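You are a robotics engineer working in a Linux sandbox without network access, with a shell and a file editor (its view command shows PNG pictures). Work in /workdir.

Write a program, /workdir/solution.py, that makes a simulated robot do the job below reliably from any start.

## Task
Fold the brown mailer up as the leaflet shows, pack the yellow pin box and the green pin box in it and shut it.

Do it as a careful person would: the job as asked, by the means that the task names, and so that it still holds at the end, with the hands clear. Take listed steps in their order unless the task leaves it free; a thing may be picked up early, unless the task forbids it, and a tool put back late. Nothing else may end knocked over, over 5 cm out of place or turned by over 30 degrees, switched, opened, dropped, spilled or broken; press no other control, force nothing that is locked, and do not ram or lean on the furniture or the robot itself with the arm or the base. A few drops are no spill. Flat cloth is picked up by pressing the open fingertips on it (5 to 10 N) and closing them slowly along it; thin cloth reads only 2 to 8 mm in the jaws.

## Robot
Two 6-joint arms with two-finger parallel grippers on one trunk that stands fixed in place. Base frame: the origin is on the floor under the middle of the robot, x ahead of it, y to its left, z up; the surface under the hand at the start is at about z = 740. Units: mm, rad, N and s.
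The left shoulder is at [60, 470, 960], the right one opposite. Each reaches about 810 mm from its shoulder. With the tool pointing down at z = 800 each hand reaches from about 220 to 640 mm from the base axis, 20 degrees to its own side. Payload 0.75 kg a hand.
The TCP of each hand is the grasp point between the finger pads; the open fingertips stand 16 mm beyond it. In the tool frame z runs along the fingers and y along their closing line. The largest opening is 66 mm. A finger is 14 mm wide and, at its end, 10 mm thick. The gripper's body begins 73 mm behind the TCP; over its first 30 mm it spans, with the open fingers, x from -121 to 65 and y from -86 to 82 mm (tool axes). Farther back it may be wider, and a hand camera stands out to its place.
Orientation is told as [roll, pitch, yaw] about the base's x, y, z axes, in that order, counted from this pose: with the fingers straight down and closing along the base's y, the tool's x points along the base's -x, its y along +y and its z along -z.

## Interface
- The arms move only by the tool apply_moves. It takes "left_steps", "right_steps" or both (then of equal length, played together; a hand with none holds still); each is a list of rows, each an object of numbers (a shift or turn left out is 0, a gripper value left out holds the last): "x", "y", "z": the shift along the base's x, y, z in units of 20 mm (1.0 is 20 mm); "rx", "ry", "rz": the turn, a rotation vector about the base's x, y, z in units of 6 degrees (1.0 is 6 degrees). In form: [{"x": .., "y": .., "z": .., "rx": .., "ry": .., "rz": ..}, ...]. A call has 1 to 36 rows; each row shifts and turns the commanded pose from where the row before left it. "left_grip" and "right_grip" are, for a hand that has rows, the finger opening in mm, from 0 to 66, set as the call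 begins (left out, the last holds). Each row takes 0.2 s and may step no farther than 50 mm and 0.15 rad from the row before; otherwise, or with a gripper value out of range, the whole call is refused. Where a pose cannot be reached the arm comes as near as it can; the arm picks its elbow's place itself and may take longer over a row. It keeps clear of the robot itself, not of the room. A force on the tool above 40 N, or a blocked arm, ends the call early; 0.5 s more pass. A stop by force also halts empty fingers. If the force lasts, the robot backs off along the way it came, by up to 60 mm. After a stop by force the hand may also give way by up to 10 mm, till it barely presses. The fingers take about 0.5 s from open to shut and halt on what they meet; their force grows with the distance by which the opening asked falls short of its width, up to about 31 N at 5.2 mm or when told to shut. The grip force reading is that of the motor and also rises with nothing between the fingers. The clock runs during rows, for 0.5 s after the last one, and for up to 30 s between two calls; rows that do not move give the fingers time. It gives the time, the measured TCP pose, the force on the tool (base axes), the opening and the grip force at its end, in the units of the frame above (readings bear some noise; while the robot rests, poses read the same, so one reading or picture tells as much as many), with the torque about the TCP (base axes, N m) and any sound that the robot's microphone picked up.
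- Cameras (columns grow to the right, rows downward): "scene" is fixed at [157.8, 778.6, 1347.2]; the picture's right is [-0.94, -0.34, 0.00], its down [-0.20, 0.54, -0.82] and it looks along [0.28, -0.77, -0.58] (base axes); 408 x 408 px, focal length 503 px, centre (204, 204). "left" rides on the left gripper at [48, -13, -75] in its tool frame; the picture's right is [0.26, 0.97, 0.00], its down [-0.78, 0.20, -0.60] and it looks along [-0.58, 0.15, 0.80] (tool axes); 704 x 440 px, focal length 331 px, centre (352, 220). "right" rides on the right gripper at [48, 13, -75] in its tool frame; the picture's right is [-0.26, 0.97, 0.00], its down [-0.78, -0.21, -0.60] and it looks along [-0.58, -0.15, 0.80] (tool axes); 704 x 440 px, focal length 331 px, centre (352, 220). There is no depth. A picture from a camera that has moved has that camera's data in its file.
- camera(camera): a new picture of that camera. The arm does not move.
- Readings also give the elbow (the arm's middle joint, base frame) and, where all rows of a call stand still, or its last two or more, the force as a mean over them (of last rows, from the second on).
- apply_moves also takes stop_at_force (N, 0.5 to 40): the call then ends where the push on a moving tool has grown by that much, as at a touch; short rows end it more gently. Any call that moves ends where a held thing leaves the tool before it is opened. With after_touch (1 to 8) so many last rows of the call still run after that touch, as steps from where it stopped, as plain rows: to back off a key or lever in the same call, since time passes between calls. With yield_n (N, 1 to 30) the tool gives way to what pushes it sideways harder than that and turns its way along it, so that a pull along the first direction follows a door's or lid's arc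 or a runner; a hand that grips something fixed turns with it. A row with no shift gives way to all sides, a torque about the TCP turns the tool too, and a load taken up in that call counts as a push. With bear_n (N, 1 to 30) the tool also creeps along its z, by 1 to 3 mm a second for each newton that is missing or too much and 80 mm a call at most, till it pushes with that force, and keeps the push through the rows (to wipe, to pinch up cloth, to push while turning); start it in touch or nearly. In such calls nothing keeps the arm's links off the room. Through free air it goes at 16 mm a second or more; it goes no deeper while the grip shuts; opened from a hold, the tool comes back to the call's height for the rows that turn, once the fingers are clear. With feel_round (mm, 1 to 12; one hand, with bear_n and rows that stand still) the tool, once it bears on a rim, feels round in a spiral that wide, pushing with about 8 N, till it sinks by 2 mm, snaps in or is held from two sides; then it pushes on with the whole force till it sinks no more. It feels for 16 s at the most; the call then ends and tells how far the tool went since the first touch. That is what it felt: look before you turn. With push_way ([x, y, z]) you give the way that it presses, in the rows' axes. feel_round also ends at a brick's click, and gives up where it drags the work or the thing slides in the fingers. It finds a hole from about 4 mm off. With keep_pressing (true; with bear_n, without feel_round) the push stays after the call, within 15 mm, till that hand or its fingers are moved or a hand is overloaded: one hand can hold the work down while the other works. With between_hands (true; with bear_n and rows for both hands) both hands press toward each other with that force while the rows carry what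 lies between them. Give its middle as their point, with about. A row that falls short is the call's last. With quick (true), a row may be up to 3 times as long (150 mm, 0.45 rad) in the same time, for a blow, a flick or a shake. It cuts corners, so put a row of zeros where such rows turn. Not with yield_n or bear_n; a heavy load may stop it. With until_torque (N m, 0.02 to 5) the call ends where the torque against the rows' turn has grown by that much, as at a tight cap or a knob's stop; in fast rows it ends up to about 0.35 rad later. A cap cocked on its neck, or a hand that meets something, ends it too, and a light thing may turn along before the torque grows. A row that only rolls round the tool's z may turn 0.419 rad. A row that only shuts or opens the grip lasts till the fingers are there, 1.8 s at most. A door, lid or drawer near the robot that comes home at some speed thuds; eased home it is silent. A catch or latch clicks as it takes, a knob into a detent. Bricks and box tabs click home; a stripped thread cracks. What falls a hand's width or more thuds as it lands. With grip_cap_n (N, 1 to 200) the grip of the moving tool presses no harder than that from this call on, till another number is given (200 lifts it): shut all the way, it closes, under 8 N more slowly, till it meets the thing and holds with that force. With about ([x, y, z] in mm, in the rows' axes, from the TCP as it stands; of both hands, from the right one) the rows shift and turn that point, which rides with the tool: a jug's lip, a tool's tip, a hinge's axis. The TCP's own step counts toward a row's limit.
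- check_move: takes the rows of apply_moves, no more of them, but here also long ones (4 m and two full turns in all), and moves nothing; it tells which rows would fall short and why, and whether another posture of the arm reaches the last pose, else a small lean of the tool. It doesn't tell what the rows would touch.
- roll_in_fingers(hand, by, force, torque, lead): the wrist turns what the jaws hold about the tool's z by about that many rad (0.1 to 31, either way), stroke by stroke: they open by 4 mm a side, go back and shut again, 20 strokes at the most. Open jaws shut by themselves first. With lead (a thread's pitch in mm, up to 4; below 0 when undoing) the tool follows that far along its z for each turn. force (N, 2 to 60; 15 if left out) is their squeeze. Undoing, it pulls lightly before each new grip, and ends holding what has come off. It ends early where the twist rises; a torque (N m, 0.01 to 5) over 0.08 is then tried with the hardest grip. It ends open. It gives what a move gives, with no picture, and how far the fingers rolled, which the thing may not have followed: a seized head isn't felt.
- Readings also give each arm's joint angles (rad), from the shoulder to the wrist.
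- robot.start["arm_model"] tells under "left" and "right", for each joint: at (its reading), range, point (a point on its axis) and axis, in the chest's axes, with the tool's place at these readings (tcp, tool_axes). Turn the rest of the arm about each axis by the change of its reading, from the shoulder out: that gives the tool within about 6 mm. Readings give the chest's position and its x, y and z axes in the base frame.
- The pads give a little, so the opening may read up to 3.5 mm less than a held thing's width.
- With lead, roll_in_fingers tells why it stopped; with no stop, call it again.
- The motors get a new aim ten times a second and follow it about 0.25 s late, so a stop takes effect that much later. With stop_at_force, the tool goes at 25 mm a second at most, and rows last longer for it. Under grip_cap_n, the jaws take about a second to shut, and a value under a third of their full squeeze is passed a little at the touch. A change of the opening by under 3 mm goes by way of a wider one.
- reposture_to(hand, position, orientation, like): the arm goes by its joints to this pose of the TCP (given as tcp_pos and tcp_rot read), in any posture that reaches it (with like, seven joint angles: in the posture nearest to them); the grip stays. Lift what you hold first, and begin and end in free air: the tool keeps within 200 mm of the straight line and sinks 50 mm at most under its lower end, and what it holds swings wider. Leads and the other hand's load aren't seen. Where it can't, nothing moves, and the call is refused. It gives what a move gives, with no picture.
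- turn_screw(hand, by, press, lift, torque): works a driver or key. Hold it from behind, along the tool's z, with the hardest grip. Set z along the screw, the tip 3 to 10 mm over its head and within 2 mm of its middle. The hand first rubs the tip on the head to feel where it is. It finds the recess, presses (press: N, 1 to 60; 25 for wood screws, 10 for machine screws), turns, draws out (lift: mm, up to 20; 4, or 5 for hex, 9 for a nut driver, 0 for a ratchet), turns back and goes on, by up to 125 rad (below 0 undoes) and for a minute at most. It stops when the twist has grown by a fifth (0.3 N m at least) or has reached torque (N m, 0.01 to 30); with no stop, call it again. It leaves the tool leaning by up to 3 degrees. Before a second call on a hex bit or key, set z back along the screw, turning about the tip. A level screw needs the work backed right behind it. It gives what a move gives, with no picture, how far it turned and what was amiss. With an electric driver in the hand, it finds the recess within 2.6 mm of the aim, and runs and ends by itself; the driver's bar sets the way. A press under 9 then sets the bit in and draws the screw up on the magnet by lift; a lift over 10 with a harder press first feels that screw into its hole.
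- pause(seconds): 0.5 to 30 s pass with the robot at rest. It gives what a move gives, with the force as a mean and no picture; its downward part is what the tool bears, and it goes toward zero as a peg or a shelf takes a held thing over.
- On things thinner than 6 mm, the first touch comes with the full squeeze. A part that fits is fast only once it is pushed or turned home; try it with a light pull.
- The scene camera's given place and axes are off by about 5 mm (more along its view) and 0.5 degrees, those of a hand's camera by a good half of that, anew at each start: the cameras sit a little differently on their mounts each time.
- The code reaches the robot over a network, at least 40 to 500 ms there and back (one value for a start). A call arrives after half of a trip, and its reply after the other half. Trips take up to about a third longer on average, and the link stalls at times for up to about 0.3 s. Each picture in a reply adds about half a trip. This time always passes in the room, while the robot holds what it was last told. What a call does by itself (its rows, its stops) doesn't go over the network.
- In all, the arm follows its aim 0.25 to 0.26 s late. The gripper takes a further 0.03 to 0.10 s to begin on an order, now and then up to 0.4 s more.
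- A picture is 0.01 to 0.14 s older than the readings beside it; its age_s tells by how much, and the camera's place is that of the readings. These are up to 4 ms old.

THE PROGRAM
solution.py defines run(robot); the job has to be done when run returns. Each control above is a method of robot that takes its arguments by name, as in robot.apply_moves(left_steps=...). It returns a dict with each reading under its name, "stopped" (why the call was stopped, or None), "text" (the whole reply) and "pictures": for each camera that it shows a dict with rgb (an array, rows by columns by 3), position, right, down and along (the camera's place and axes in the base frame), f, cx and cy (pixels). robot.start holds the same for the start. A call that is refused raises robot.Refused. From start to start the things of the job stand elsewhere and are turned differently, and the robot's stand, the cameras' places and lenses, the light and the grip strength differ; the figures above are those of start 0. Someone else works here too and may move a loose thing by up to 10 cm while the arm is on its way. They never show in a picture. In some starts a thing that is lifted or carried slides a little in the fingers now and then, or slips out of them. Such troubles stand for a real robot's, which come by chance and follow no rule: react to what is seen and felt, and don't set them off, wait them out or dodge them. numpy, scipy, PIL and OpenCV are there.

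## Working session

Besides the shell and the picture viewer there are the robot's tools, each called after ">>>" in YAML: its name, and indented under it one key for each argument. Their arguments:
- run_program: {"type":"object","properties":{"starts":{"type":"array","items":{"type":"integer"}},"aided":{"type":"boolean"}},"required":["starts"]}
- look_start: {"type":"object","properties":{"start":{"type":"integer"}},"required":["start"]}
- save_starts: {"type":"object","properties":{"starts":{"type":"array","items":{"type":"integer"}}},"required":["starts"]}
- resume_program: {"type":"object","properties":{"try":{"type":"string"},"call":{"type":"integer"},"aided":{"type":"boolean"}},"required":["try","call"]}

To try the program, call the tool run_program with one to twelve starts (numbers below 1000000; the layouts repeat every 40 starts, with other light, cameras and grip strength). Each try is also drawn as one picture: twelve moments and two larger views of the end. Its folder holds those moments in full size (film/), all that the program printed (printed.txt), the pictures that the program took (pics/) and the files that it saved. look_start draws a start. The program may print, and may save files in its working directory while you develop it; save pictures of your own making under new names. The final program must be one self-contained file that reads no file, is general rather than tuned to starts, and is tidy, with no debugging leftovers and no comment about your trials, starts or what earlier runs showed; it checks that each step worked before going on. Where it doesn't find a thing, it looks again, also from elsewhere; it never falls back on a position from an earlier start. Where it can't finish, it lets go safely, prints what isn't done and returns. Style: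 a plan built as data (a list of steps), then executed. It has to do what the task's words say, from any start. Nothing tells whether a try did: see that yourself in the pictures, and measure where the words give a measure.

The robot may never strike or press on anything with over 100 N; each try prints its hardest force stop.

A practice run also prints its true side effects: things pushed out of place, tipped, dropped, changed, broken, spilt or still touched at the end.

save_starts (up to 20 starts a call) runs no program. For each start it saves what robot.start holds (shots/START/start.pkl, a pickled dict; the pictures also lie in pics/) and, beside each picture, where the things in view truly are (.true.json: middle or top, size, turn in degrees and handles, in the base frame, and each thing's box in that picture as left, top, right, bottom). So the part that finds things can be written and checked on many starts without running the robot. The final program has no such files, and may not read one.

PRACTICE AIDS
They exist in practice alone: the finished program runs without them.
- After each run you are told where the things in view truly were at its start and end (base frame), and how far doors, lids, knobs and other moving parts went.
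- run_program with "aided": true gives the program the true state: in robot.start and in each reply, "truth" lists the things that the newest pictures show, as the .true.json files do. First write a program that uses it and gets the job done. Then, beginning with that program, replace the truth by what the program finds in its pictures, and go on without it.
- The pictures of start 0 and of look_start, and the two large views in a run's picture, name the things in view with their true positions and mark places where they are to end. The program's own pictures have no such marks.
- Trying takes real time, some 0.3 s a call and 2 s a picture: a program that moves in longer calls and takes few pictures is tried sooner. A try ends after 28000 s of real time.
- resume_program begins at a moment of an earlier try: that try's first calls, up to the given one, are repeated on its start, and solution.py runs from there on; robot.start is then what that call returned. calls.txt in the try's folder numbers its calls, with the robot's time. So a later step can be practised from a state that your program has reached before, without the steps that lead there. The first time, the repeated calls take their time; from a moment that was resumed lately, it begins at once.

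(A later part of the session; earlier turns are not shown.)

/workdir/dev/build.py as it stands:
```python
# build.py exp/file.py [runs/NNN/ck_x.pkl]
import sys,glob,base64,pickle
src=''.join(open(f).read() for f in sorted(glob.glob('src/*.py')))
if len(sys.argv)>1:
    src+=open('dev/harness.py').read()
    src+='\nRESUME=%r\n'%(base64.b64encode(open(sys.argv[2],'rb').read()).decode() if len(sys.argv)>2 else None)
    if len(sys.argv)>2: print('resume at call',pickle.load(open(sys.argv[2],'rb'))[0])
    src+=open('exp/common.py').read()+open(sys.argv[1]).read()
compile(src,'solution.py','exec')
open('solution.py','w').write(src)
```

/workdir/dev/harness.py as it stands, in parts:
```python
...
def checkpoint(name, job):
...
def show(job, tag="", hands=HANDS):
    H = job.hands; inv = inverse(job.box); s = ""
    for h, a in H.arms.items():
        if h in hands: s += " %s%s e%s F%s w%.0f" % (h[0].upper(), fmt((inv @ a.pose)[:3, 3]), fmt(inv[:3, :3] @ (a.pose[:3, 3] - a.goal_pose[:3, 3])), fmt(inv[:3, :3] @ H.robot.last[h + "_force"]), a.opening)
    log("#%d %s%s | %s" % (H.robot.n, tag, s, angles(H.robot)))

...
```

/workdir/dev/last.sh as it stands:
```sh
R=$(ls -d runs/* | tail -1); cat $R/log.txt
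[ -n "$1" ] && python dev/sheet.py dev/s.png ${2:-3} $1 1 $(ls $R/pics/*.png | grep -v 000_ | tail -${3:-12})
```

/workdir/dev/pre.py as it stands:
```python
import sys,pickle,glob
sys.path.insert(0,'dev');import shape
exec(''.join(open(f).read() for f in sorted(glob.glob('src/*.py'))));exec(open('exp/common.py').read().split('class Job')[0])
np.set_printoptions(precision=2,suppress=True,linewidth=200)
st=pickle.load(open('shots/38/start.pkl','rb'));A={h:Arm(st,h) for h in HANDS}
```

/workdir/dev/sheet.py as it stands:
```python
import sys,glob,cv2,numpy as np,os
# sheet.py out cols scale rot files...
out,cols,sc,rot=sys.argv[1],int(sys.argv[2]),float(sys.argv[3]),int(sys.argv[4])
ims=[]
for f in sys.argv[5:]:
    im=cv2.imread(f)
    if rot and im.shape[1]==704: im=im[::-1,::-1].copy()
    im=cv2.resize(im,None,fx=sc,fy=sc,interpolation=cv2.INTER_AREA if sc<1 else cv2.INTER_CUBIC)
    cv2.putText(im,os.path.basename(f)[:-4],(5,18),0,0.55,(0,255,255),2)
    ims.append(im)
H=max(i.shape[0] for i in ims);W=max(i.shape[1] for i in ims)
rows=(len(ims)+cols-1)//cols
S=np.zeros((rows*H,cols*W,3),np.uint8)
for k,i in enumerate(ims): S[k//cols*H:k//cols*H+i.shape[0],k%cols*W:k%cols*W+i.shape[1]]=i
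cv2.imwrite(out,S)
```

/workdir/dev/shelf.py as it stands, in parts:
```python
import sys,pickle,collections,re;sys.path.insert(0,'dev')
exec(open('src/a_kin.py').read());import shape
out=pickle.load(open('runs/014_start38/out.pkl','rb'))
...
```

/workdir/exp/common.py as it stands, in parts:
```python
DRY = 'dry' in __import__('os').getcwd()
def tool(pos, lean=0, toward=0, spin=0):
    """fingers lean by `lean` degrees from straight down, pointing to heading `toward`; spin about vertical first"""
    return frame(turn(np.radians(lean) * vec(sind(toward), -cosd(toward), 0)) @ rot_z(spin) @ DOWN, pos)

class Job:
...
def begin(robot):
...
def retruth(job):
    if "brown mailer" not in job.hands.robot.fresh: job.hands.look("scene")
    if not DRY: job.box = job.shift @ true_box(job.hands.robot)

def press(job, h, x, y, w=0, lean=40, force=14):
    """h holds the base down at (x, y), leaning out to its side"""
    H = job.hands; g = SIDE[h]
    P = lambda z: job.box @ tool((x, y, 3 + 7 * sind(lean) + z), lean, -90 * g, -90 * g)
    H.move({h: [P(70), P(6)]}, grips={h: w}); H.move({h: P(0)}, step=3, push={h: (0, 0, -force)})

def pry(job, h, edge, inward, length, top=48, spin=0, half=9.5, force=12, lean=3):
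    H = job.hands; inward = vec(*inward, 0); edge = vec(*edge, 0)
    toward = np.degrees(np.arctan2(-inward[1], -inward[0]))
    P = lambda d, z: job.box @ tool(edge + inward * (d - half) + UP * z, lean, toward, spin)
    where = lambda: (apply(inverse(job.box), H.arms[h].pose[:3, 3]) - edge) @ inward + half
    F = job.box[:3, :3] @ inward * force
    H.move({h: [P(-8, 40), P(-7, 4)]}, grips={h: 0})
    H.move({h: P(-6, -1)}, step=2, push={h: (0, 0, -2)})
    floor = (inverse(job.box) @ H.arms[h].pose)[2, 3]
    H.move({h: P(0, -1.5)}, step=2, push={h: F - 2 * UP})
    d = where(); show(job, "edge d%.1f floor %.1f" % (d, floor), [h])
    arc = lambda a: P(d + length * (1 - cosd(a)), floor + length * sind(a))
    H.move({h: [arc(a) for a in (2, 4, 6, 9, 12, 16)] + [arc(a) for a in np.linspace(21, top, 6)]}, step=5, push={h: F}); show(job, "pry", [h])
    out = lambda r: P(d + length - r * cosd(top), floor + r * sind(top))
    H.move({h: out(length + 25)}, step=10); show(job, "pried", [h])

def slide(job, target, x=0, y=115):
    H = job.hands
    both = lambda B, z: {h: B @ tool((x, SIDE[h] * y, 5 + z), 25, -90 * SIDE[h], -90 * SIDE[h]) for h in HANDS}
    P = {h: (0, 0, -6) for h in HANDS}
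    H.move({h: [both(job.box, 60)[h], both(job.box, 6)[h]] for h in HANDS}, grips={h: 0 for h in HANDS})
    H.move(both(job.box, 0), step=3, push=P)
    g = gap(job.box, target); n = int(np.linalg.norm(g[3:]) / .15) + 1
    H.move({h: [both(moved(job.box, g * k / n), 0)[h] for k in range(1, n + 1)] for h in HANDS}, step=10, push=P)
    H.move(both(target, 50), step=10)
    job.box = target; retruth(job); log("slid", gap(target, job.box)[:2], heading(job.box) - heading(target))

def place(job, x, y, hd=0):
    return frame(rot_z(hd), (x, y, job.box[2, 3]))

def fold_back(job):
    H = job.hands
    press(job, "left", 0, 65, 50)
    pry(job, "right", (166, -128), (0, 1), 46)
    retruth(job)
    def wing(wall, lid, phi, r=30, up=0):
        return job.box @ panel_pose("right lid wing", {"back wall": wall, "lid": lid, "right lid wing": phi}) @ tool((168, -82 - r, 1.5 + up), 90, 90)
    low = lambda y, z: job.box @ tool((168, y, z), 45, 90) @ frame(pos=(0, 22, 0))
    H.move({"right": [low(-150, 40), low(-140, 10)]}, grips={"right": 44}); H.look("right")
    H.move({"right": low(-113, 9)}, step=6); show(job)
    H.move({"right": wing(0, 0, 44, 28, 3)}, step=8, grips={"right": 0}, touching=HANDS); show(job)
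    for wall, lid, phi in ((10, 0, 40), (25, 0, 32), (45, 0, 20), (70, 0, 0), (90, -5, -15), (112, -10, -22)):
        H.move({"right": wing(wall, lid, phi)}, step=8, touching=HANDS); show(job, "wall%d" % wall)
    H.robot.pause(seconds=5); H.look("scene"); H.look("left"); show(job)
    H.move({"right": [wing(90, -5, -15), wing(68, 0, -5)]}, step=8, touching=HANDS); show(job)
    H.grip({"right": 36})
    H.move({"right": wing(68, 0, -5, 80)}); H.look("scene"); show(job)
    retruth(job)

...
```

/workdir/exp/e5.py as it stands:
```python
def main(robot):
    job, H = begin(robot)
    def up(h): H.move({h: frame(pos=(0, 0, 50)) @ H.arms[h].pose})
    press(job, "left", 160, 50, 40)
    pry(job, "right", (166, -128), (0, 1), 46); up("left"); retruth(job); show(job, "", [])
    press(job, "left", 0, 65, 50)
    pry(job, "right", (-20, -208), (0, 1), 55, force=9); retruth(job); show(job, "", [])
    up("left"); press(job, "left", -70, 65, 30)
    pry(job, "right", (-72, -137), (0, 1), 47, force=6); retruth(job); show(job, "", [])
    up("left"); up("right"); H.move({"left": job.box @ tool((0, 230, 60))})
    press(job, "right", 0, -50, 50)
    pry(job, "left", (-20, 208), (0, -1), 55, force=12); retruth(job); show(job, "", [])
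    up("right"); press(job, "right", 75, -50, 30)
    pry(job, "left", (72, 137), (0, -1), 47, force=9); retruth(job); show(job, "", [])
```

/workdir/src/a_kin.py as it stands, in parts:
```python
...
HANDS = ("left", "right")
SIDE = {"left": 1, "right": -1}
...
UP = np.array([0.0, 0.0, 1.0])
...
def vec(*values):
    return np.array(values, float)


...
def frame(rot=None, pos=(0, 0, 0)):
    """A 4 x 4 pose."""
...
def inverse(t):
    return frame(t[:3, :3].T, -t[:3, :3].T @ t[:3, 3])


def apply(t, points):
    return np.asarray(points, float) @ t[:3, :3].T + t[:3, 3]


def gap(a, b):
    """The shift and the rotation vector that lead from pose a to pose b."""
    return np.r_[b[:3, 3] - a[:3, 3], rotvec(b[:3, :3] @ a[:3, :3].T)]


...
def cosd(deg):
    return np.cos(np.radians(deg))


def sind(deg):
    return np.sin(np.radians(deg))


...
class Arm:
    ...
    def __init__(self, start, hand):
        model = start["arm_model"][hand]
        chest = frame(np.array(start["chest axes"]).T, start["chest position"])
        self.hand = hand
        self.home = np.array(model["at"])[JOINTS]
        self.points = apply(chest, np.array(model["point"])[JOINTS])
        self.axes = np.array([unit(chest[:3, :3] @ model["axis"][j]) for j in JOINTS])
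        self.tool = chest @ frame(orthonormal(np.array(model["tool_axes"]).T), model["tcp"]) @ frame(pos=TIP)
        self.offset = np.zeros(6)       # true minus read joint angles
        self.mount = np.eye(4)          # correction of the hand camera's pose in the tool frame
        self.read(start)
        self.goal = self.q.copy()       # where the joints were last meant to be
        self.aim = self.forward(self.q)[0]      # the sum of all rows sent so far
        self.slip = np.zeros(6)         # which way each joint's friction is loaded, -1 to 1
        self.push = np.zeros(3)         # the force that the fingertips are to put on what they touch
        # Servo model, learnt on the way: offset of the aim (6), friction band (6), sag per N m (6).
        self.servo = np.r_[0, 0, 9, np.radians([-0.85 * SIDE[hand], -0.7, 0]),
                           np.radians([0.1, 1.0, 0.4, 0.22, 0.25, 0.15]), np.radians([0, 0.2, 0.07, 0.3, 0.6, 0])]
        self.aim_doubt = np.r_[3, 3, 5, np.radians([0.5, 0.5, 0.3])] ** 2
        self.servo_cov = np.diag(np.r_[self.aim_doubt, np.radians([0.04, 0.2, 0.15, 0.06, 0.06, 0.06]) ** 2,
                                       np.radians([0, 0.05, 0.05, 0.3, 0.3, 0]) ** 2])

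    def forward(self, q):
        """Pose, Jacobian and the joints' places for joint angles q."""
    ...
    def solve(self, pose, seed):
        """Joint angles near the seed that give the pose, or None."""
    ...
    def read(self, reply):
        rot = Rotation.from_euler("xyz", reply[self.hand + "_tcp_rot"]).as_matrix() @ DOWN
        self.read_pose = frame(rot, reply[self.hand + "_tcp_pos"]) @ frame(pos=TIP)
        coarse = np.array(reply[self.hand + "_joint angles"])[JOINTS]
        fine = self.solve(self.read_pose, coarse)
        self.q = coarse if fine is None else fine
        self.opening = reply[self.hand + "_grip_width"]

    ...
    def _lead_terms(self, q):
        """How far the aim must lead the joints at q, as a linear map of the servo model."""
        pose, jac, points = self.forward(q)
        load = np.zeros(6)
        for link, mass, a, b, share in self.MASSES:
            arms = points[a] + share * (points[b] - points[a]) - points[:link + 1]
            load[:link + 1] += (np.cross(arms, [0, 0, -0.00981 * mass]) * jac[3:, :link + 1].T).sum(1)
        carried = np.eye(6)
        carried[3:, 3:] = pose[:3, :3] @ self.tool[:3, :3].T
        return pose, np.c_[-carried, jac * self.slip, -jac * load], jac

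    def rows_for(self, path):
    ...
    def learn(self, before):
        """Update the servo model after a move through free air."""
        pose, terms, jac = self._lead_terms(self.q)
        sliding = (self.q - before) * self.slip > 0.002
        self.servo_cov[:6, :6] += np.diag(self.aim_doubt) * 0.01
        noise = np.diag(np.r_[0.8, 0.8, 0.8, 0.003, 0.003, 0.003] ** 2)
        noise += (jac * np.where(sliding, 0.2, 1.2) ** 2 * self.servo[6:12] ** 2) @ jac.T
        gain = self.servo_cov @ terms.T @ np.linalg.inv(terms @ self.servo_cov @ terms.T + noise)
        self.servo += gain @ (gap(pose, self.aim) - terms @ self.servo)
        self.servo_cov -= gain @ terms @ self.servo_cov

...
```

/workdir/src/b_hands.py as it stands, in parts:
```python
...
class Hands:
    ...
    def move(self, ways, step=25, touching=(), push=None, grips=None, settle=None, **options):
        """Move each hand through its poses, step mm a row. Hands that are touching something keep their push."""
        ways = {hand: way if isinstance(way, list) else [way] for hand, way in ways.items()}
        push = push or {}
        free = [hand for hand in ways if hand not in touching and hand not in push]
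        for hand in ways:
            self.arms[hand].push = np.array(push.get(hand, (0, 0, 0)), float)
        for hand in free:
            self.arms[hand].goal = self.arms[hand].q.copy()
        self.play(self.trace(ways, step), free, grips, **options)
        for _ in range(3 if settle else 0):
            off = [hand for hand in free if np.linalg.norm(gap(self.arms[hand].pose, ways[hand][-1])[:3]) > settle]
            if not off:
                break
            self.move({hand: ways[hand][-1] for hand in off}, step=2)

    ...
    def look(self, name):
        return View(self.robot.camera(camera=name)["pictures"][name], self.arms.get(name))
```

View /workdir/runs/025_start38/film.png

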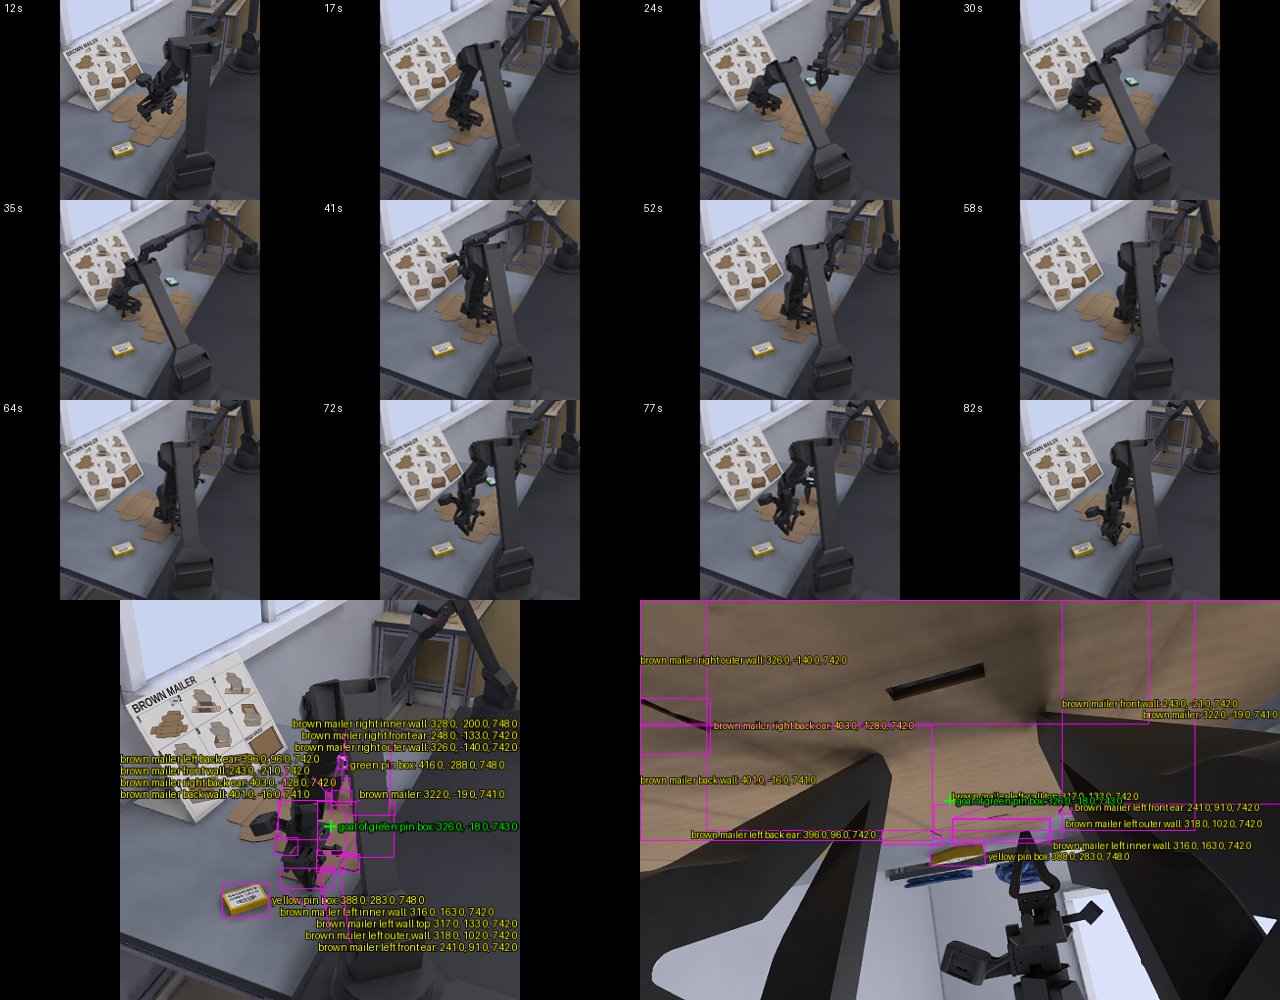

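```bash
cd /workdir && cat > dev/fr2.py <<'E'
exec(open('dev/pre.py').read())
import os
S=[]
for r in sorted(glob.glob('runs/*_start38/servo.pkl')):
    S+=[(r,)+s for s in pickle.load(open(r,'rb'))[1]]
print(len(S),set(s[0][5:8] for s in S))
def load_of(a,q):
    pose,jac,points=a.forward(q);load=np.zeros(6)
    for link,mass,i,b,share in a.MASSES:
        arms=points[i]+share*(points[b]-points[i])-points[:link+1]
        load[:link+1]+=(np.cross(arms,[0,0,-0.00981*mass])*jac[3:,:link+1].T).sum(1)
    return load
for h in HANDS:
    a=A[h];seen=set()
    print(h)
    for r,hand,before,q,goal,aim,slip,servo,w in S:
        if hand!=h or tuple(q.round(3)) in seen: continue
        seen.add(tuple(q.round(3)))
        pose,jac,_=a.forward(q);carried=np.eye(6);carried[3:,3:]=pose[:3,:3]@a.tool[:3,:3].T
        s0=np.r_[0,0,9,np.radians([-0.85*SIDE[h],-0.7,0])]
        dq=np.linalg.solve(jac,gap(pose,aim)+carried@s0)
        print(r[5:8],'load',load_of(a,q)[1:3],'slip',np.sign(slip).astype(int)[:3],'moved',np.degrees(q-before)[:3].round(0),'lag',np.degrees(dq)[:3],'err',np.degrees(q-goal)[:3])
E
python dev/fr2.py | awk '/^right/{p=1} p||NR==1' | head -70
```

```text
38 {'023', '024', '025'}
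right
023 load [6.42 2.32] slip [-1  1  1] moved [ -6.  25. -15.] lag [-0.04 -0.23 -0.55] err [-0.12  0.02  0.27]
023 load [5.6  2.44] slip [ 1 -1 -1] moved [-0. -8. -1.] lag [ 0.35 -2.44 -0.34] err [-0.28  0.28 -0.42]
023 load [8.32 3.03] slip [1 1 1] moved [ -7.  30. -51.] lag [ 0.01 -0.01 -0.97] err [ 0.17 -0.52  1.04]
023 load [8.23 3.2 ] slip [-1 -1  1] moved [-2. -6.  6.] lag [-0.34 -3.5   1.02] err [ 0.27  0.95 -1.03]
023 load [7.66 2.66] slip [ 1  1 -1] moved [-14.  -0.  22.] lag [-0.05 -0.3  -0.74] err [ 0.08 -0.2   0.12]
023 load [7.84 2.74] slip [ 1  1 -1] moved [ 3.  2. -3.] lag [ 0.2  -0.29 -0.91] err [-0.19 -0.23  0.32]
023 load [6.76 1.53] slip [-1 -1  1] moved [-7. -0.  2.] lag [-0.17 -2.84  0.41] err [-0.01  0.19  0.08]
023 load [8.04 2.59] slip [ 1  1 -1] moved [ 16.   5. -29.] lag [ 0.18 -0.21 -1.07] err [-0.06 -0.4   0.55]
024 load [8.55 3.17] slip [-1  1  1] moved [ -5.  32. -56.] lag [-0.15  0.01 -0.66] err [ 0.12 -0.57  0.68]
024 load [8.59 3.18] slip [-1  1 -1] moved [-0.  1. -1.] lag [-0.17 -0.31 -0.87] err [ 0.1  -0.05 -0.12]
024 load [8.57 3.15] slip [-1  1  1] moved [0. 0. 1.] lag [-0.23 -0.43 -0.52] err [0.14 0.06 0.46]
024 load [8.6  3.19] slip [-1 -1 -1] moved [-0. -0. -1.] lag [-0.04 -2.08 -0.45] err [-0.07  0.04 -0.62]
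024 load [8.47 3.26] slip [-1 -1  1] moved [-2. -4.  7.] lag [ 0.01 -3.07  0.46] err [-0.1   0.51 -0.5 ]
024 load [5.57 2.04] slip [-1  1  1] moved [  9. -24.  57.] lag [ 0.12  0.02 -0.36] err [-0.16  0.05  0.55]
024 load [5.61 2.05] slip [ 1 -1 -1] moved [ 0.  0. -1.] lag [ 0.2  -1.98 -0.64] err [ 0.02  0.32 -0.07]
024 load [5.61 2.07] slip [ 1 -1  1] moved [-0. -0. -0.] lag [ 0.13 -2.52  0.19] err [ 0.02  0.19 -0.15]
024 load [5.31 2.45] slip [-1 -1  1] moved [-3. -4.  4.] lag [-0.19 -2.31  0.18] err [ 0.2   0.02 -0.23]
025 load [8.33 3.03] slip [1 1 1] moved [ -7.  30. -51.] lag [ 0.11 -0.04 -0.85] err [ 0.06 -0.49  0.91]
025 load [8.34 3.19] slip [-1 -1  1] moved [-0. -4.  3.] lag [-0.33 -3.16  0.22] err [ 0.3   0.57 -0.21]
025 load [5.36 1.89] slip [1 1 1] moved [  7. -23.  58.] lag [ 0.    0.09 -0.46] err [ 0.04 -0.02  0.69]
025 load [5.16 2.39] slip [-1 -1  1] moved [-2. -4.  2.] lag [ 0.05 -2.21  0.1 ] err [-0.24  0.13 -0.12]
025 load [5.67 2.03] slip [1 1 1] moved [13. 10. -2.] lag [-0.34  0.25 -0.28] err [ 0.4  -0.22  0.33]
025 load [5.47 2.41] slip [-1 -1  1] moved [-2. -5.  4.] lag [ 0.06 -2.2  -0.06] err [-0.31  0.04  0.05]
025 load [5.21 2.75] slip [-1 -1 -1] moved [-0. -6. -2.] lag [-0.07 -2.13 -1.15] err [-0.08  0.    0.21]
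025 load [6.37 2.11] slip [-1  1 -1] moved [-13.  21.   0.] lag [ 0.05 -0.21 -0.65] err [-0.01 -0.06 -0.07]
```

```bash
cd /workdir && python - <<'E'
s=open('src/a_kin.py').read()
s=s.replace('''        return pose, np.c_[-carried, jac * self.slip, -jac * load], jac
''','''        friction = 1 + self.LOADED * abs(load - self.push @ jac[:3] / 1000)
        return pose, np.c_[-carried, jac * self.slip * friction, -jac * load], jac
''')
s=s.replace('''    LOWER =''','''    LOADED = np.array([0, 0.27, 0.4, 0, 0, 0])      # growth of each joint's friction per N m that it bears
    LOWER =''')
s=s.replace("np.radians([0.1, 1.0, 0.4, 0.22, 0.25, 0.15])","np.radians([0.12, 0.44, 0.24, 0.22, 0.25, 0.15])")
s=s.replace("np.radians([0.04, 0.2, 0.15, 0.06, 0.06, 0.06])","np.radians([0.04, 0.09, 0.07, 0.06, 0.06, 0.06])")
s=s.replace('''        noise += (jac * np.where(sliding, 0.2, 1.2) ** 2 * self.servo[6:12] ** 2) @ jac.T
''','''        doubt = terms[:, 6:12] * self.servo[6:12] * np.where(sliding, 0.2, 1.2)
        noise += doubt @ doubt.T
''')
open('src/a_kin.py','w').write(s)
s=open('exp/common.py').read()
s=s.replace("lean=40, force=14","lean=40, force=18")
s=s.replace("H.move({h: [P(70), P(6)]}, grips={h: w}); H.move","H.move({h: P(70)}, grips={h: w}); H.move({h: P(6)}); H.move")
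s=s.replace("H.move({h: [P(-8, 40), P(-7, 4)]}, grips={h: 0})","H.move({h: P(-8, 40)}, grips={h: 0}); H.move({h: P(-7, 4)}, step=12)")
s=s.replace("push={h: F - 2 * UP})","push={h: F / 2 - 2 * UP})")
s=s.replace('''    d = where(); show(job, "edge d%.1f floor %.1f" % (d, floor), [h])
''','''    d0 = where()
    H.move({h: P(d0 + .5, -1.5)}, step=2, push={h: F - 2 * UP})
    d = where(); show(job, "edge d%.1f %.1f floor %.1f" % (d0, d, floor), [h])
''')
s=s.replace('''    H.move({h: out(length + 25)}, step=10); show(job, "pried", [h])''','''    H.move({h: [out(length + 8), frame(pos=(0, 0, 20)) @ out(length + 8)]}, step=10); show(job, "pried", [h])''')
s=s.replace("length, top=48,","length, top=52,")
s=s.replace('''    press(job, "left", 0, 65, 50)
    pry(job, "right", (166, -128), (0, 1), 46)
    retruth(job)
''','''    press(job, "left", 160, 50, 40)
    pry(job, "right", (166, -128), (0, 1), 46)
    up(job, "left"); retruth(job)
    press(job, "left", -15, 70, 50); checkpoint("wing", job)
''')
s=s.replace("def pry(",'''def up(job, h, z=50):
    job.hands.move({h: frame(pos=(0, 0, z)) @ job.hands.arms[h].pose})

def pry(''')
open('exp/common.py','w').write(s)
E
cat > exp/e4.py <<'E'
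def main(robot):
    job, H = begin(robot)
    slide(job, place(job, 315, -20)); checkpoint("slid", job)
    fold_back(job); checkpoint("back1", job)
E
python dev/build.py exp/e4.py && python dev/dry.py 38
```

```text
dry ok, time 60
```

>>> run_program:
  starts: [38]
  aided: true

```text
start 38: the program ran to its end; ended at 76 s after 47 calls; force stops 0; side effects: pin mailer is still touched; picture: runs/026_start38/film.png
truly, at the start (base frame, mm): brown mailer middle [343.0, 13.0, 741.0], turned -92.0 degrees; yellow pin box middle [388.0, 283.0, 748.0], turned -130.0 degrees; brown mailer inside top [347.0, 12.0, 743.0], turned -92.0 degrees; green pin box middle [416.0, -288.0, 748.0], turned 139.0 degrees; brown mailer left outer wall middle [347.0, 133.0, 741.0], turned to -0.0 degrees (shut 90.0, open 0.0); brown mailer left wall top middle [348.0, 164.0, 741.0], turned to -0.0 degrees (shut 90.0, open 0.0); brown mailer left front ear middle [269.0, 127.0, 741.0], turned to -0.0 degrees (shut 90.0, open 0.0); brown mailer left inner wall middle [349.0, 194.0, 741.0], turned to -0.0 degrees (shut 90.0, open 0.0); brown mailer left back ear middle [424.0, 123.0, 741.0], turned to 0.0 degrees (shut 90.0, open 0.0); brown mailer front wall middle [265.0, 15.0, 741.0], turned to 0.0 degrees (shut 90.0, open 0.0); brown mailer back wall middle [423.0, 10.0, 741.0], turned to -0.0 degrees (shut 90.0, open 0.0); brown mailer left lid wing middle [503.0, 110.0, 741.0], turned to 0.0 degrees (shut 90.0, open 0.0); brown mailer right wall top middle [339.0, -139.0, 741.0], turned to -0.0 degrees (shut 90.0, open 0.0); brown mailer right outer wall middle [340.0, -108.0, 741.0], turned to -0.0 degrees (shut 90.0, open 0.0); brown mailer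 right inner wall middle [338.0, -169.0, 741.0], turned to -0.0 degrees (shut 90.0, open 0.0); brown mailer right back ear middle [418.0, -102.0, 741.0], turned to 0.0 degrees (shut 90.0, open 0.0)
truly, at the end (base frame, mm): brown mailer middle [326.0, -23.0, 741.0], turned -84.0 degrees; yellow pin box middle [388.0, 283.0, 748.0], turned -130.0 degrees; brown mailer inside top [330.0, -22.0, 743.0], turned -84.0 degrees; green pin box middle [416.0, -288.0, 748.0], turned 139.0 degrees; brown mailer left outer wall middle [314.0, 98.0, 742.0], turned to 0.2 degrees (shut 90.0, open 0.0); brown mailer left front ear middle [238.0, 81.0, 742.0], turned to 0.0 degrees (shut 90.0, open 0.0); brown mailer left wall top middle [311.0, 128.0, 742.0], turned to 0.2 degrees (shut 90.0, open 0.0); brown mailer left back ear middle [392.0, 96.0, 742.0], turned to 0.1 degrees (shut 90.0, open 0.0); brown mailer left inner wall middle [308.0, 158.0, 742.0], turned to -0.0 degrees (shut 90.0, open 0.0); brown mailer front wall middle [247.0, -30.0, 742.0], turned to 0.1 degrees (shut 90.0, open 0.0); brown mailer back wall middle [404.0, -15.0, 741.0], turned to 0.0 degrees (shut 90.0, open 0.0); brown mailer right back ear middle [414.0, -127.0, 742.0], turned to 0.2 degrees (shut 90.0, open 0.0); brown mailer right inner wall middle [343.0, -204.0, 742.0], turned to -0.0 degrees (shut 90.0, open 0.0); brown mailer right wall top middle [340.0, -174.0, 742.0], turned to 0.1 degrees (shut 90.0, open 0.0); brown mailer right lid wing middle [491.0, -108.0, 748.0], turned to 19.0 degrees (shut 90.0, open 0.0); brown mailer right outer wall middle [337.0, -143.0, 742.0], turned to 0.2 degrees (shut 90.0, open 0.0)
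truly, parts that move: brown mailer left outer wall turns from 90 (shut) to 0 (open) degrees: -0 at the start, -0 to 0.2 on the way, 0.2 at the end; brown mailer left wall top turns from 90 (shut) to 0 (open) degrees: -0 at the start, -0 to 0.2 on the way, 0.2 at the end; brown mailer left front ear turns from 90 (shut) to 0 (open) degrees: -0 at the start, -0 to -0 on the way, 0 at the end; brown mailer left inner wall turns from 90 (shut) to 0 (open) degrees: -0 at the start, -0 to -0 on the way, -0 at the end; brown mailer left back ear turns from 90 (shut) to 0 (open) degrees: 0 at the start, 0 to 0.1 on the way, 0.1 at the end; brown mailer front wall turns from 90 (shut) to 0 (open) degrees: 0 at the start, 0 to 0.1 on the way, 0.1 at the end; brown mailer back wall turns from 90 (shut) to 0 (open) degrees: -0 at the start, -0 to -0 on the way, 0 at the end; brown mailer left lid wing turns from 90 (shut) to 0 (open) degrees: 0 at the start, 0 to 0.2 on the way, 0.2 at the end
```

```bash
cd /workdir && sh dev/last.sh | tail -n +12
```

```text
right 171 184
box [ 5.8 -0.7  2.2  0.   0.  -0. ] [array([ 2. ,  0. , -0.2, -4.2, -3.2,  1.5]), array([-2. , -0.1, -0. ,  2.8,  1. , -0.7])]
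== checkpoint cal call 12 time 13.0
slid [8.2 0.8] 0.043445997068744545
== checkpoint slid call 16 time 22.6
#24 edge d-0.7 -0.7 floor -0.2 R(167,-138,1) e(1,0,2) F(-6,-10,2) w0 | M=(319,-20,742)/-89/0
#25 pry R(165,-110,40) e(-1,10,4) F(-19,-19,2) w0 | rw=18 M=(321,-22,742)/-88/0
#26 pried R(168,-124,64) e(2,2,2) F(-3,-1,-8) w0 | rw=18 M=(321,-22,742)/-88/0
== checkpoint wing call 30 time 47.1
#33  L(-16,69,8) e(-1,-1,1) F(-9,11,19) w50 R(176,-109,27) e(8,-12,2) F(-12,-14,8) w46 | rw=14 M=(323,-22,741)/-86/0
#34  L(-16,69,8) e(-1,-1,0) F(-9,11,18) w50 R(167,-99,24) e(-1,1,1) F(-1,0,5) w0 | rw=19 M=(325,-21,741)/-84/0
#35 wall10 L(-16,68,8) e(-1,-2,0) F(-8,10,19) w50 R(163,-100,40) e(0,5,-0) F(15,8,-11) w0 | rw=19 M=(325,-22,741)/-84/0
#36 wall25 L(-15,68,8) e(0,-2,0) F(-6,9,18) w50 R(149,-103,66) e(-1,5,1) F(12,6,-10) w0 | rw=19 M=(325,-22,741)/-84/0
#37 wall45 L(-15,68,8) e(0,-2,1) F(-7,8,18) w50 R(125,-107,92) e(-1,3,1) F(4,2,5) w0 | rw=19 M=(325,-22,741)/-84/0
#38 wall70 L(-15,68,8) e(0,-2,1) F(-5,9,17) w50 R(90,-108,111) e(-2,4,0) F(-11,-3,9) w0 | rw=19 M=(325,-22,741)/-84/0
#39 wall90 L(-15,68,8) e(0,-2,1) F(-6,8,17) w50 R(61,-106,118) e(-4,5,0) F(-12,-5,9) w0 | rw=19 M=(325,-22,741)/-84/0
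#40 wall112 L(-15,68,8) e(0,-2,1) F(-5,7,17) w50 R(26,-106,118) e(-3,4,3) F(13,4,-11) w0 | ?rw=19 M=(325,-22,741)/-84/0
#43  L(-15,68,8) e(0,-2,1) F(-5,6,17) w50 R(26,-106,118) e(-3,4,3) F(8,4,-10) w0 | ?rw=19 M=(325,-23,741)/-84/0
#44  L(-15,67,8) e(0,-3,0) F(-4,7,17) w50 R(97,-108,111) e(-1,4,3) F(4,1,4) w0 | rw=19 M=(326,-23,741)/-84/0
#47  L(-15,67,8) e(0,-3,0) F(-4,6,17) w50 R(102,-158,109) e(0,4,2) F(12,4,-14) w36 | rw=19 M=(326,-23,741)/-84/0
== checkpoint back1 call 47 time 75.2
```

```bash
cd /workdir && python - <<'E'
s=open('src/a_kin.py').read()
s=s.replace('''        gain = self.servo_cov @ terms.T @ np.linalg.inv(terms @ self.servo_cov @ terms.T + noise)
        self.servo += gain @ (gap(pose, self.aim) - terms @ self.servo)
''','''        surprise, spread = gap(pose, self.aim) - terms @ self.servo, terms @ self.servo_cov @ terms.T + noise
        spread *= max(1.0, surprise @ np.linalg.solve(spread, surprise) / 12)
        gain = self.servo_cov @ terms.T @ np.linalg.inv(spread)
        self.servo += gain @ surprise
''')
open('src/a_kin.py','w').write(s)
s=open('src/b_hands.py').read()
s=s.replace('''        for hand in free:
            self.arms[hand].goal = self.arms[hand].q.copy()
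''','''            if hand not in touching:
                self.arms[hand].goal = self.arms[hand].q.copy()
''')
open('src/b_hands.py','w').write(s)
s=open('exp/common.py').read()
a=s.index('def pry(');b=s.index('def slide(')
s=s[:a]+'''def pry(job, h, edge, inward, length, top=48, spin=0, half=9.5, force=11, lean=2):
    H = job.hands; inward = vec(*inward, 0); edge = vec(*edge, 0)
    toward = np.degrees(np.arctan2(-inward[1], -inward[0]))
    P = lambda d, z: job.box @ tool(edge + inward * (d - half) + UP * z, lean, toward, spin)
    def where():
        p = apply(inverse(job.box), H.arms[h].pose[:3, 3]); return (p - edge) @ inward + half, p[2]
    F = job.box[:3, :3] @ inward * force
    H.move({h: P(-8, 40)}, grips={h: 0}); H.move({h: P(-6, 4)}, step=12)
    H.move({h: P(-5, -1.5)}, step=2, push={h: -3 * UP})
    H.move({h: P(1, where()[1] - .5)}, step=2, push={h: F * .7 - 5 * UP}); d0, z0 = where()
    H.move({h: P(d0 + .7, z0 - .7)}, step=2, push={h: F - 10 * UP})
    d, floor = where(); show(job, "edge d%.1f %.1f floor %.1f %.1f" % (d0, d, z0, floor), [h])
    arc = lambda a: P(d + length * (1 - cosd(a)) + min(a, 6) / 6, floor + length * sind(a))
    H.move({h: [arc(a) for a in (2, 4, 7, 11, 16)] + [arc(a) for a in np.linspace(22, top, 5)]}, step=6, push={h: F}); show(job, "pry", [h])
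    d, z = where()
    H.move({h: [P(d - 6, z + 7), P(d - 8, z + 25)]}, step=10); show(job, "pried", [h])

def now(job, name):
    return job.hands.robot.truth["brown mailer " + name]["now"] if not DRY else 20

'''+s[b:]
a=s.index('    low = lambda');b=s.index('    for wall, lid, phi')
s=s[:a]+'''    low = lambda y, z, lean=40: job.box @ tool((168, y, z), lean, 90) @ frame(pos=(0, 22, 0))
    H.move({"right": low(-150, 40)}, grips={"right": 44}); H.move({"right": low(-140, 10)}); H.look("right")
    H.move({"right": low(-138, 5)}, step=3, push={"right": -2 * UP}); show(job, "low", ["right"])
    H.move({"right": [low(-124, 5.5), low(-118, 15, 44), low(-104, 20, 46)]}, step=4, touching=HANDS); show(job)
    H.move({"right": wing(0, 0, 44, 28, 0)}, step=8, grips={"right": 0}, touching=HANDS); show(job)
'''+s[b:]
open('exp/common.py','w').write(s)
E
cat > exp/e4.py <<'E'
def main(robot):
    job, H = begin(robot)
    fold_back(job); checkpoint("back1", job)
E
python dev/build.py exp/e4.py runs/026_start38/ck_slid.pkl && python dev/dry.py 38
```

```text
resume at call 16
dry ok, time 46
```

>>> resume_program:
  try: "runs/026_start38"
  call: 16
  aided: true

```text
start 38: the program ran to its end; ended at 79 s after 33 calls; force stops 0; side effects: pin mailer is still touched; picture: runs/027_start38/film.png
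truly, at the start (base frame, mm): brown mailer middle [343.0, 13.0, 741.0], turned -92.0 degrees; yellow pin box middle [388.0, 283.0, 748.0], turned -130.0 degrees; brown mailer inside top [347.0, 12.0, 743.0], turned -92.0 degrees; green pin box middle [416.0, -288.0, 748.0], turned 139.0 degrees; brown mailer left outer wall middle [347.0, 133.0, 741.0], turned to -0.0 degrees (shut 90.0, open 0.0); brown mailer left wall top middle [348.0, 164.0, 741.0], turned to -0.0 degrees (shut 90.0, open 0.0); brown mailer left front ear middle [269.0, 127.0, 741.0], turned to -0.0 degrees (shut 90.0, open 0.0); brown mailer left inner wall middle [349.0, 194.0, 741.0], turned to -0.0 degrees (shut 90.0, open 0.0); brown mailer left back ear middle [424.0, 123.0, 741.0], turned to 0.0 degrees (shut 90.0, open 0.0); brown mailer front wall middle [265.0, 15.0, 741.0], turned to 0.0 degrees (shut 90.0, open 0.0); brown mailer back wall middle [423.0, 10.0, 741.0], turned to -0.0 degrees (shut 90.0, open 0.0); brown mailer left lid wing middle [503.0, 110.0, 741.0], turned to 0.0 degrees (shut 90.0, open 0.0); brown mailer right wall top middle [339.0, -139.0, 741.0], turned to -0.0 degrees (shut 90.0, open 0.0); brown mailer right outer wall middle [340.0, -108.0, 741.0], turned to -0.0 degrees (shut 90.0, open 0.0); brown mailer right inner wall middle [338.0, -169.0, 741.0], turned to -0.0 degrees (shut 90.0, open 0.0); brown mailer right back ear middle [418.0, -102.0, 741.0], turned to 0.0 degrees (shut 90.0, open 0.0)
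truly, at the end (base frame, mm): brown mailer middle [320.0, -26.0, 741.0], turned -90.0 degrees; yellow pin box middle [388.0, 283.0, 748.0], turned -130.0 degrees; brown mailer inside top [324.0, -26.0, 743.0], turned -90.0 degrees; green pin box middle [416.0, -288.0, 748.0], turned 139.0 degrees; brown mailer left outer wall middle [321.0, 95.0, 742.0], turned to 0.8 degrees (shut 90.0, open 0.0); brown mailer right lid wing middle [439.0, -128.0, 823.0], turned to 3.1 degrees (shut 90.0, open 0.0); brown mailer left front ear middle [243.0, 87.0, 742.0], turned to 1.4 degrees (shut 90.0, open 0.0); brown mailer left wall top middle [321.0, 126.0, 742.0], turned to 0.2 degrees (shut 90.0, open 0.0); brown mailer left back ear middle [389.0, 86.0, 761.0], turned to 0.1 degrees (shut 90.0, open 0.0); brown mailer left inner wall middle [321.0, 156.0, 743.0], turned to -0.0 degrees (shut 90.0, open 0.0); brown mailer front wall middle [242.0, -26.0, 742.0], turned to 0.1 degrees (shut 90.0, open 0.0); brown mailer right back ear middle [388.0, -138.0, 761.0], turned to 0.0 degrees (shut 90.0, open 0.0); brown mailer back wall middle [390.0, -26.0, 762.0], turned to 49.4 degrees (shut 90.0, open 0.0); brown mailer right wall top middle [320.0, -178.0, 742.0], turned to -0.0 degrees (shut 90.0, open 0.0); brown mailer left lid wing middle [444.0, 75.0, 819.0], turned to -13.7 degrees (shut 90.0, open 0.0); brown mailer right inner wall middle [320.0, -208.0, 742.0], turned to -0.1 degrees (shut 90.0, open 0.0)
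truly, parts that move: brown mailer left outer wall turns from 90 (shut) to 0 (open) degrees: -0 at the start, -0 to 2.3 on the way, 0.8 at the end; brown mailer left wall top turns from 90 (shut) to 0 (open) degrees: -0 at the start, -0 to 0.2 on the way, 0.2 at the end; brown mailer left front ear turns from 90 (shut) to 0 (open) degrees: -0 at the start, -0 to 1.5 on the way, 1.4 at the end; brown mailer left inner wall turns from 90 (shut) to 0 (open) degrees: -0 at the start, -0 to -0 on the way, -0 at the end; brown mailer left back ear turns from 90 (shut) to 0 (open) degrees: 0 at the start, 0 to 0.1 on the way, 0.1 at the end; brown mailer front wall turns from 90 (shut) to 0 (open) degrees: 0 at the start, 0 to 0.1 on the way, 0.1 at the end; brown mailer back wall turns from 90 (shut) to 0 (open) degrees: -0 at the start, -0 to 94 on the way, 49.4 at the end; brown mailer left lid wing turns from 90 (shut) to 0 (open) degrees: 0 at the start, -29.1 to 0.2 on the way, -13.7 at the end
```

```bash
cd /workdir && sh dev/last.sh
```

```text
#24 edge d-1.6 -1.7 floor -0.9 -1.2 R(167,-139,-1) e(1,-1,0) F(17,8,3) w0 | M=(320,-19,742)/-89/0
#25 pry R(169,-118,39) e(3,5,6) F(-17,-18,3) w0 | rw=56 M=(321,-21,742)/-89/0
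#26 pried R(167,-124,66) e(1,2,2) F(-2,-1,-9) w0 | rw=24 M=(321,-21,742)/-89/0
== checkpoint wing call 30 time 47.1
#34 low R(168,-122,19) e(0,-1,-0) F(-5,-4,9) w45 | rw=24 M=(321,-24,741)/-89/0
#35  L(-16,68,8) e(-1,-2,0) F(-7,7,18) w50 R(169,-90,34) e(1,-1,-2) F(-13,-8,5) w45 | B=1 rw=44 M=(322,-24,741)/-89/0
#36  L(-16,68,8) e(-1,-2,1) F(-6,7,18) w49 R(169,-103,22) e(1,-1,1) F(6,0,6) w2 | B=2 L=2 rw=44 M=(323,-24,741)/-88/0
#37 wall10 L(-16,68,8) e(-1,-2,1) F(-7,7,18) w49 R(165,-106,36) e(2,-1,-4) F(17,6,-12) w2 | B=8 L=3 rw=40 M=(322,-24,742)/-89/0
#38 wall25 L(-16,67,8) e(-1,-3,1) F(-7,7,17) w49 R(152,-110,60) e(2,-2,-5) F(16,6,-13) w2 | B=19 L=8 lfe=1 lo=2 rw=31 M=(321,-25,743)/-89/1
#39 wall45 L(-16,67,8) e(-1,-3,1) F(-6,6,16) w49 R(130,-112,87) e(3,-2,-4) F(3,0,4) w2 | B=38 L=8 lfe=1 lo=2 rw=19 M=(321,-25,743)/-90/1
#40 wall70 L(-16,67,8) e(-1,-3,1) F(-5,5,16) w49 R(93,-114,109) e(2,-2,-2) F(-9,-5,7) w2 | B=64 L=6 lfe=1 lo=1 M=(320,-25,743)/-90/1
#41 wall90 L(-17,66,8) e(-2,-4,0) F(-5,4,16) w49 R(68,-113,115) e(3,-2,-2) F(-9,-7,7) w2 | B=81 L=4 lfe=1 lo=1 rw=-16 M=(320,-26,742)/-90/0
#42 wall112 L(-17,66,8) e(-2,-4,0) F(-5,5,16) w49 R(38,-114,116) e(9,-4,1) F(16,-2,-10) w2 | B=93 L=9 lfe=1 lw=-27 rw=-24 M=(318,-26,741)/-91/0
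#45  L(-17,66,8) e(-2,-4,0) F(-5,5,17) w49 R(38,-114,116) e(9,-4,1) F(16,-2,-11) w2 | B=94 L=8 lfe=1 lw=-29 rw=-24 M=(317,-26,742)/-92/0
#46  L(-16,67,8) e(-1,-3,1) F(-3,4,16) w50 R(99,-114,109) e(1,-2,0) F(2,-5,5) w2 | B=64 L=3 lfe=2 lo=2 lw=-14 rw=-7 M=(320,-26,744)/-90/1
#49  L(-16,67,8) e(-1,-3,0) F(-3,5,16) w50 R(101,-158,108) e(-1,4,2) F(13,4,-13) w36 | B=49 ?L=2 lfe=1 lw=-14 rw=3 M=(320,-26,741)/-90/0
== checkpoint back1 call 49 time 78.1
```

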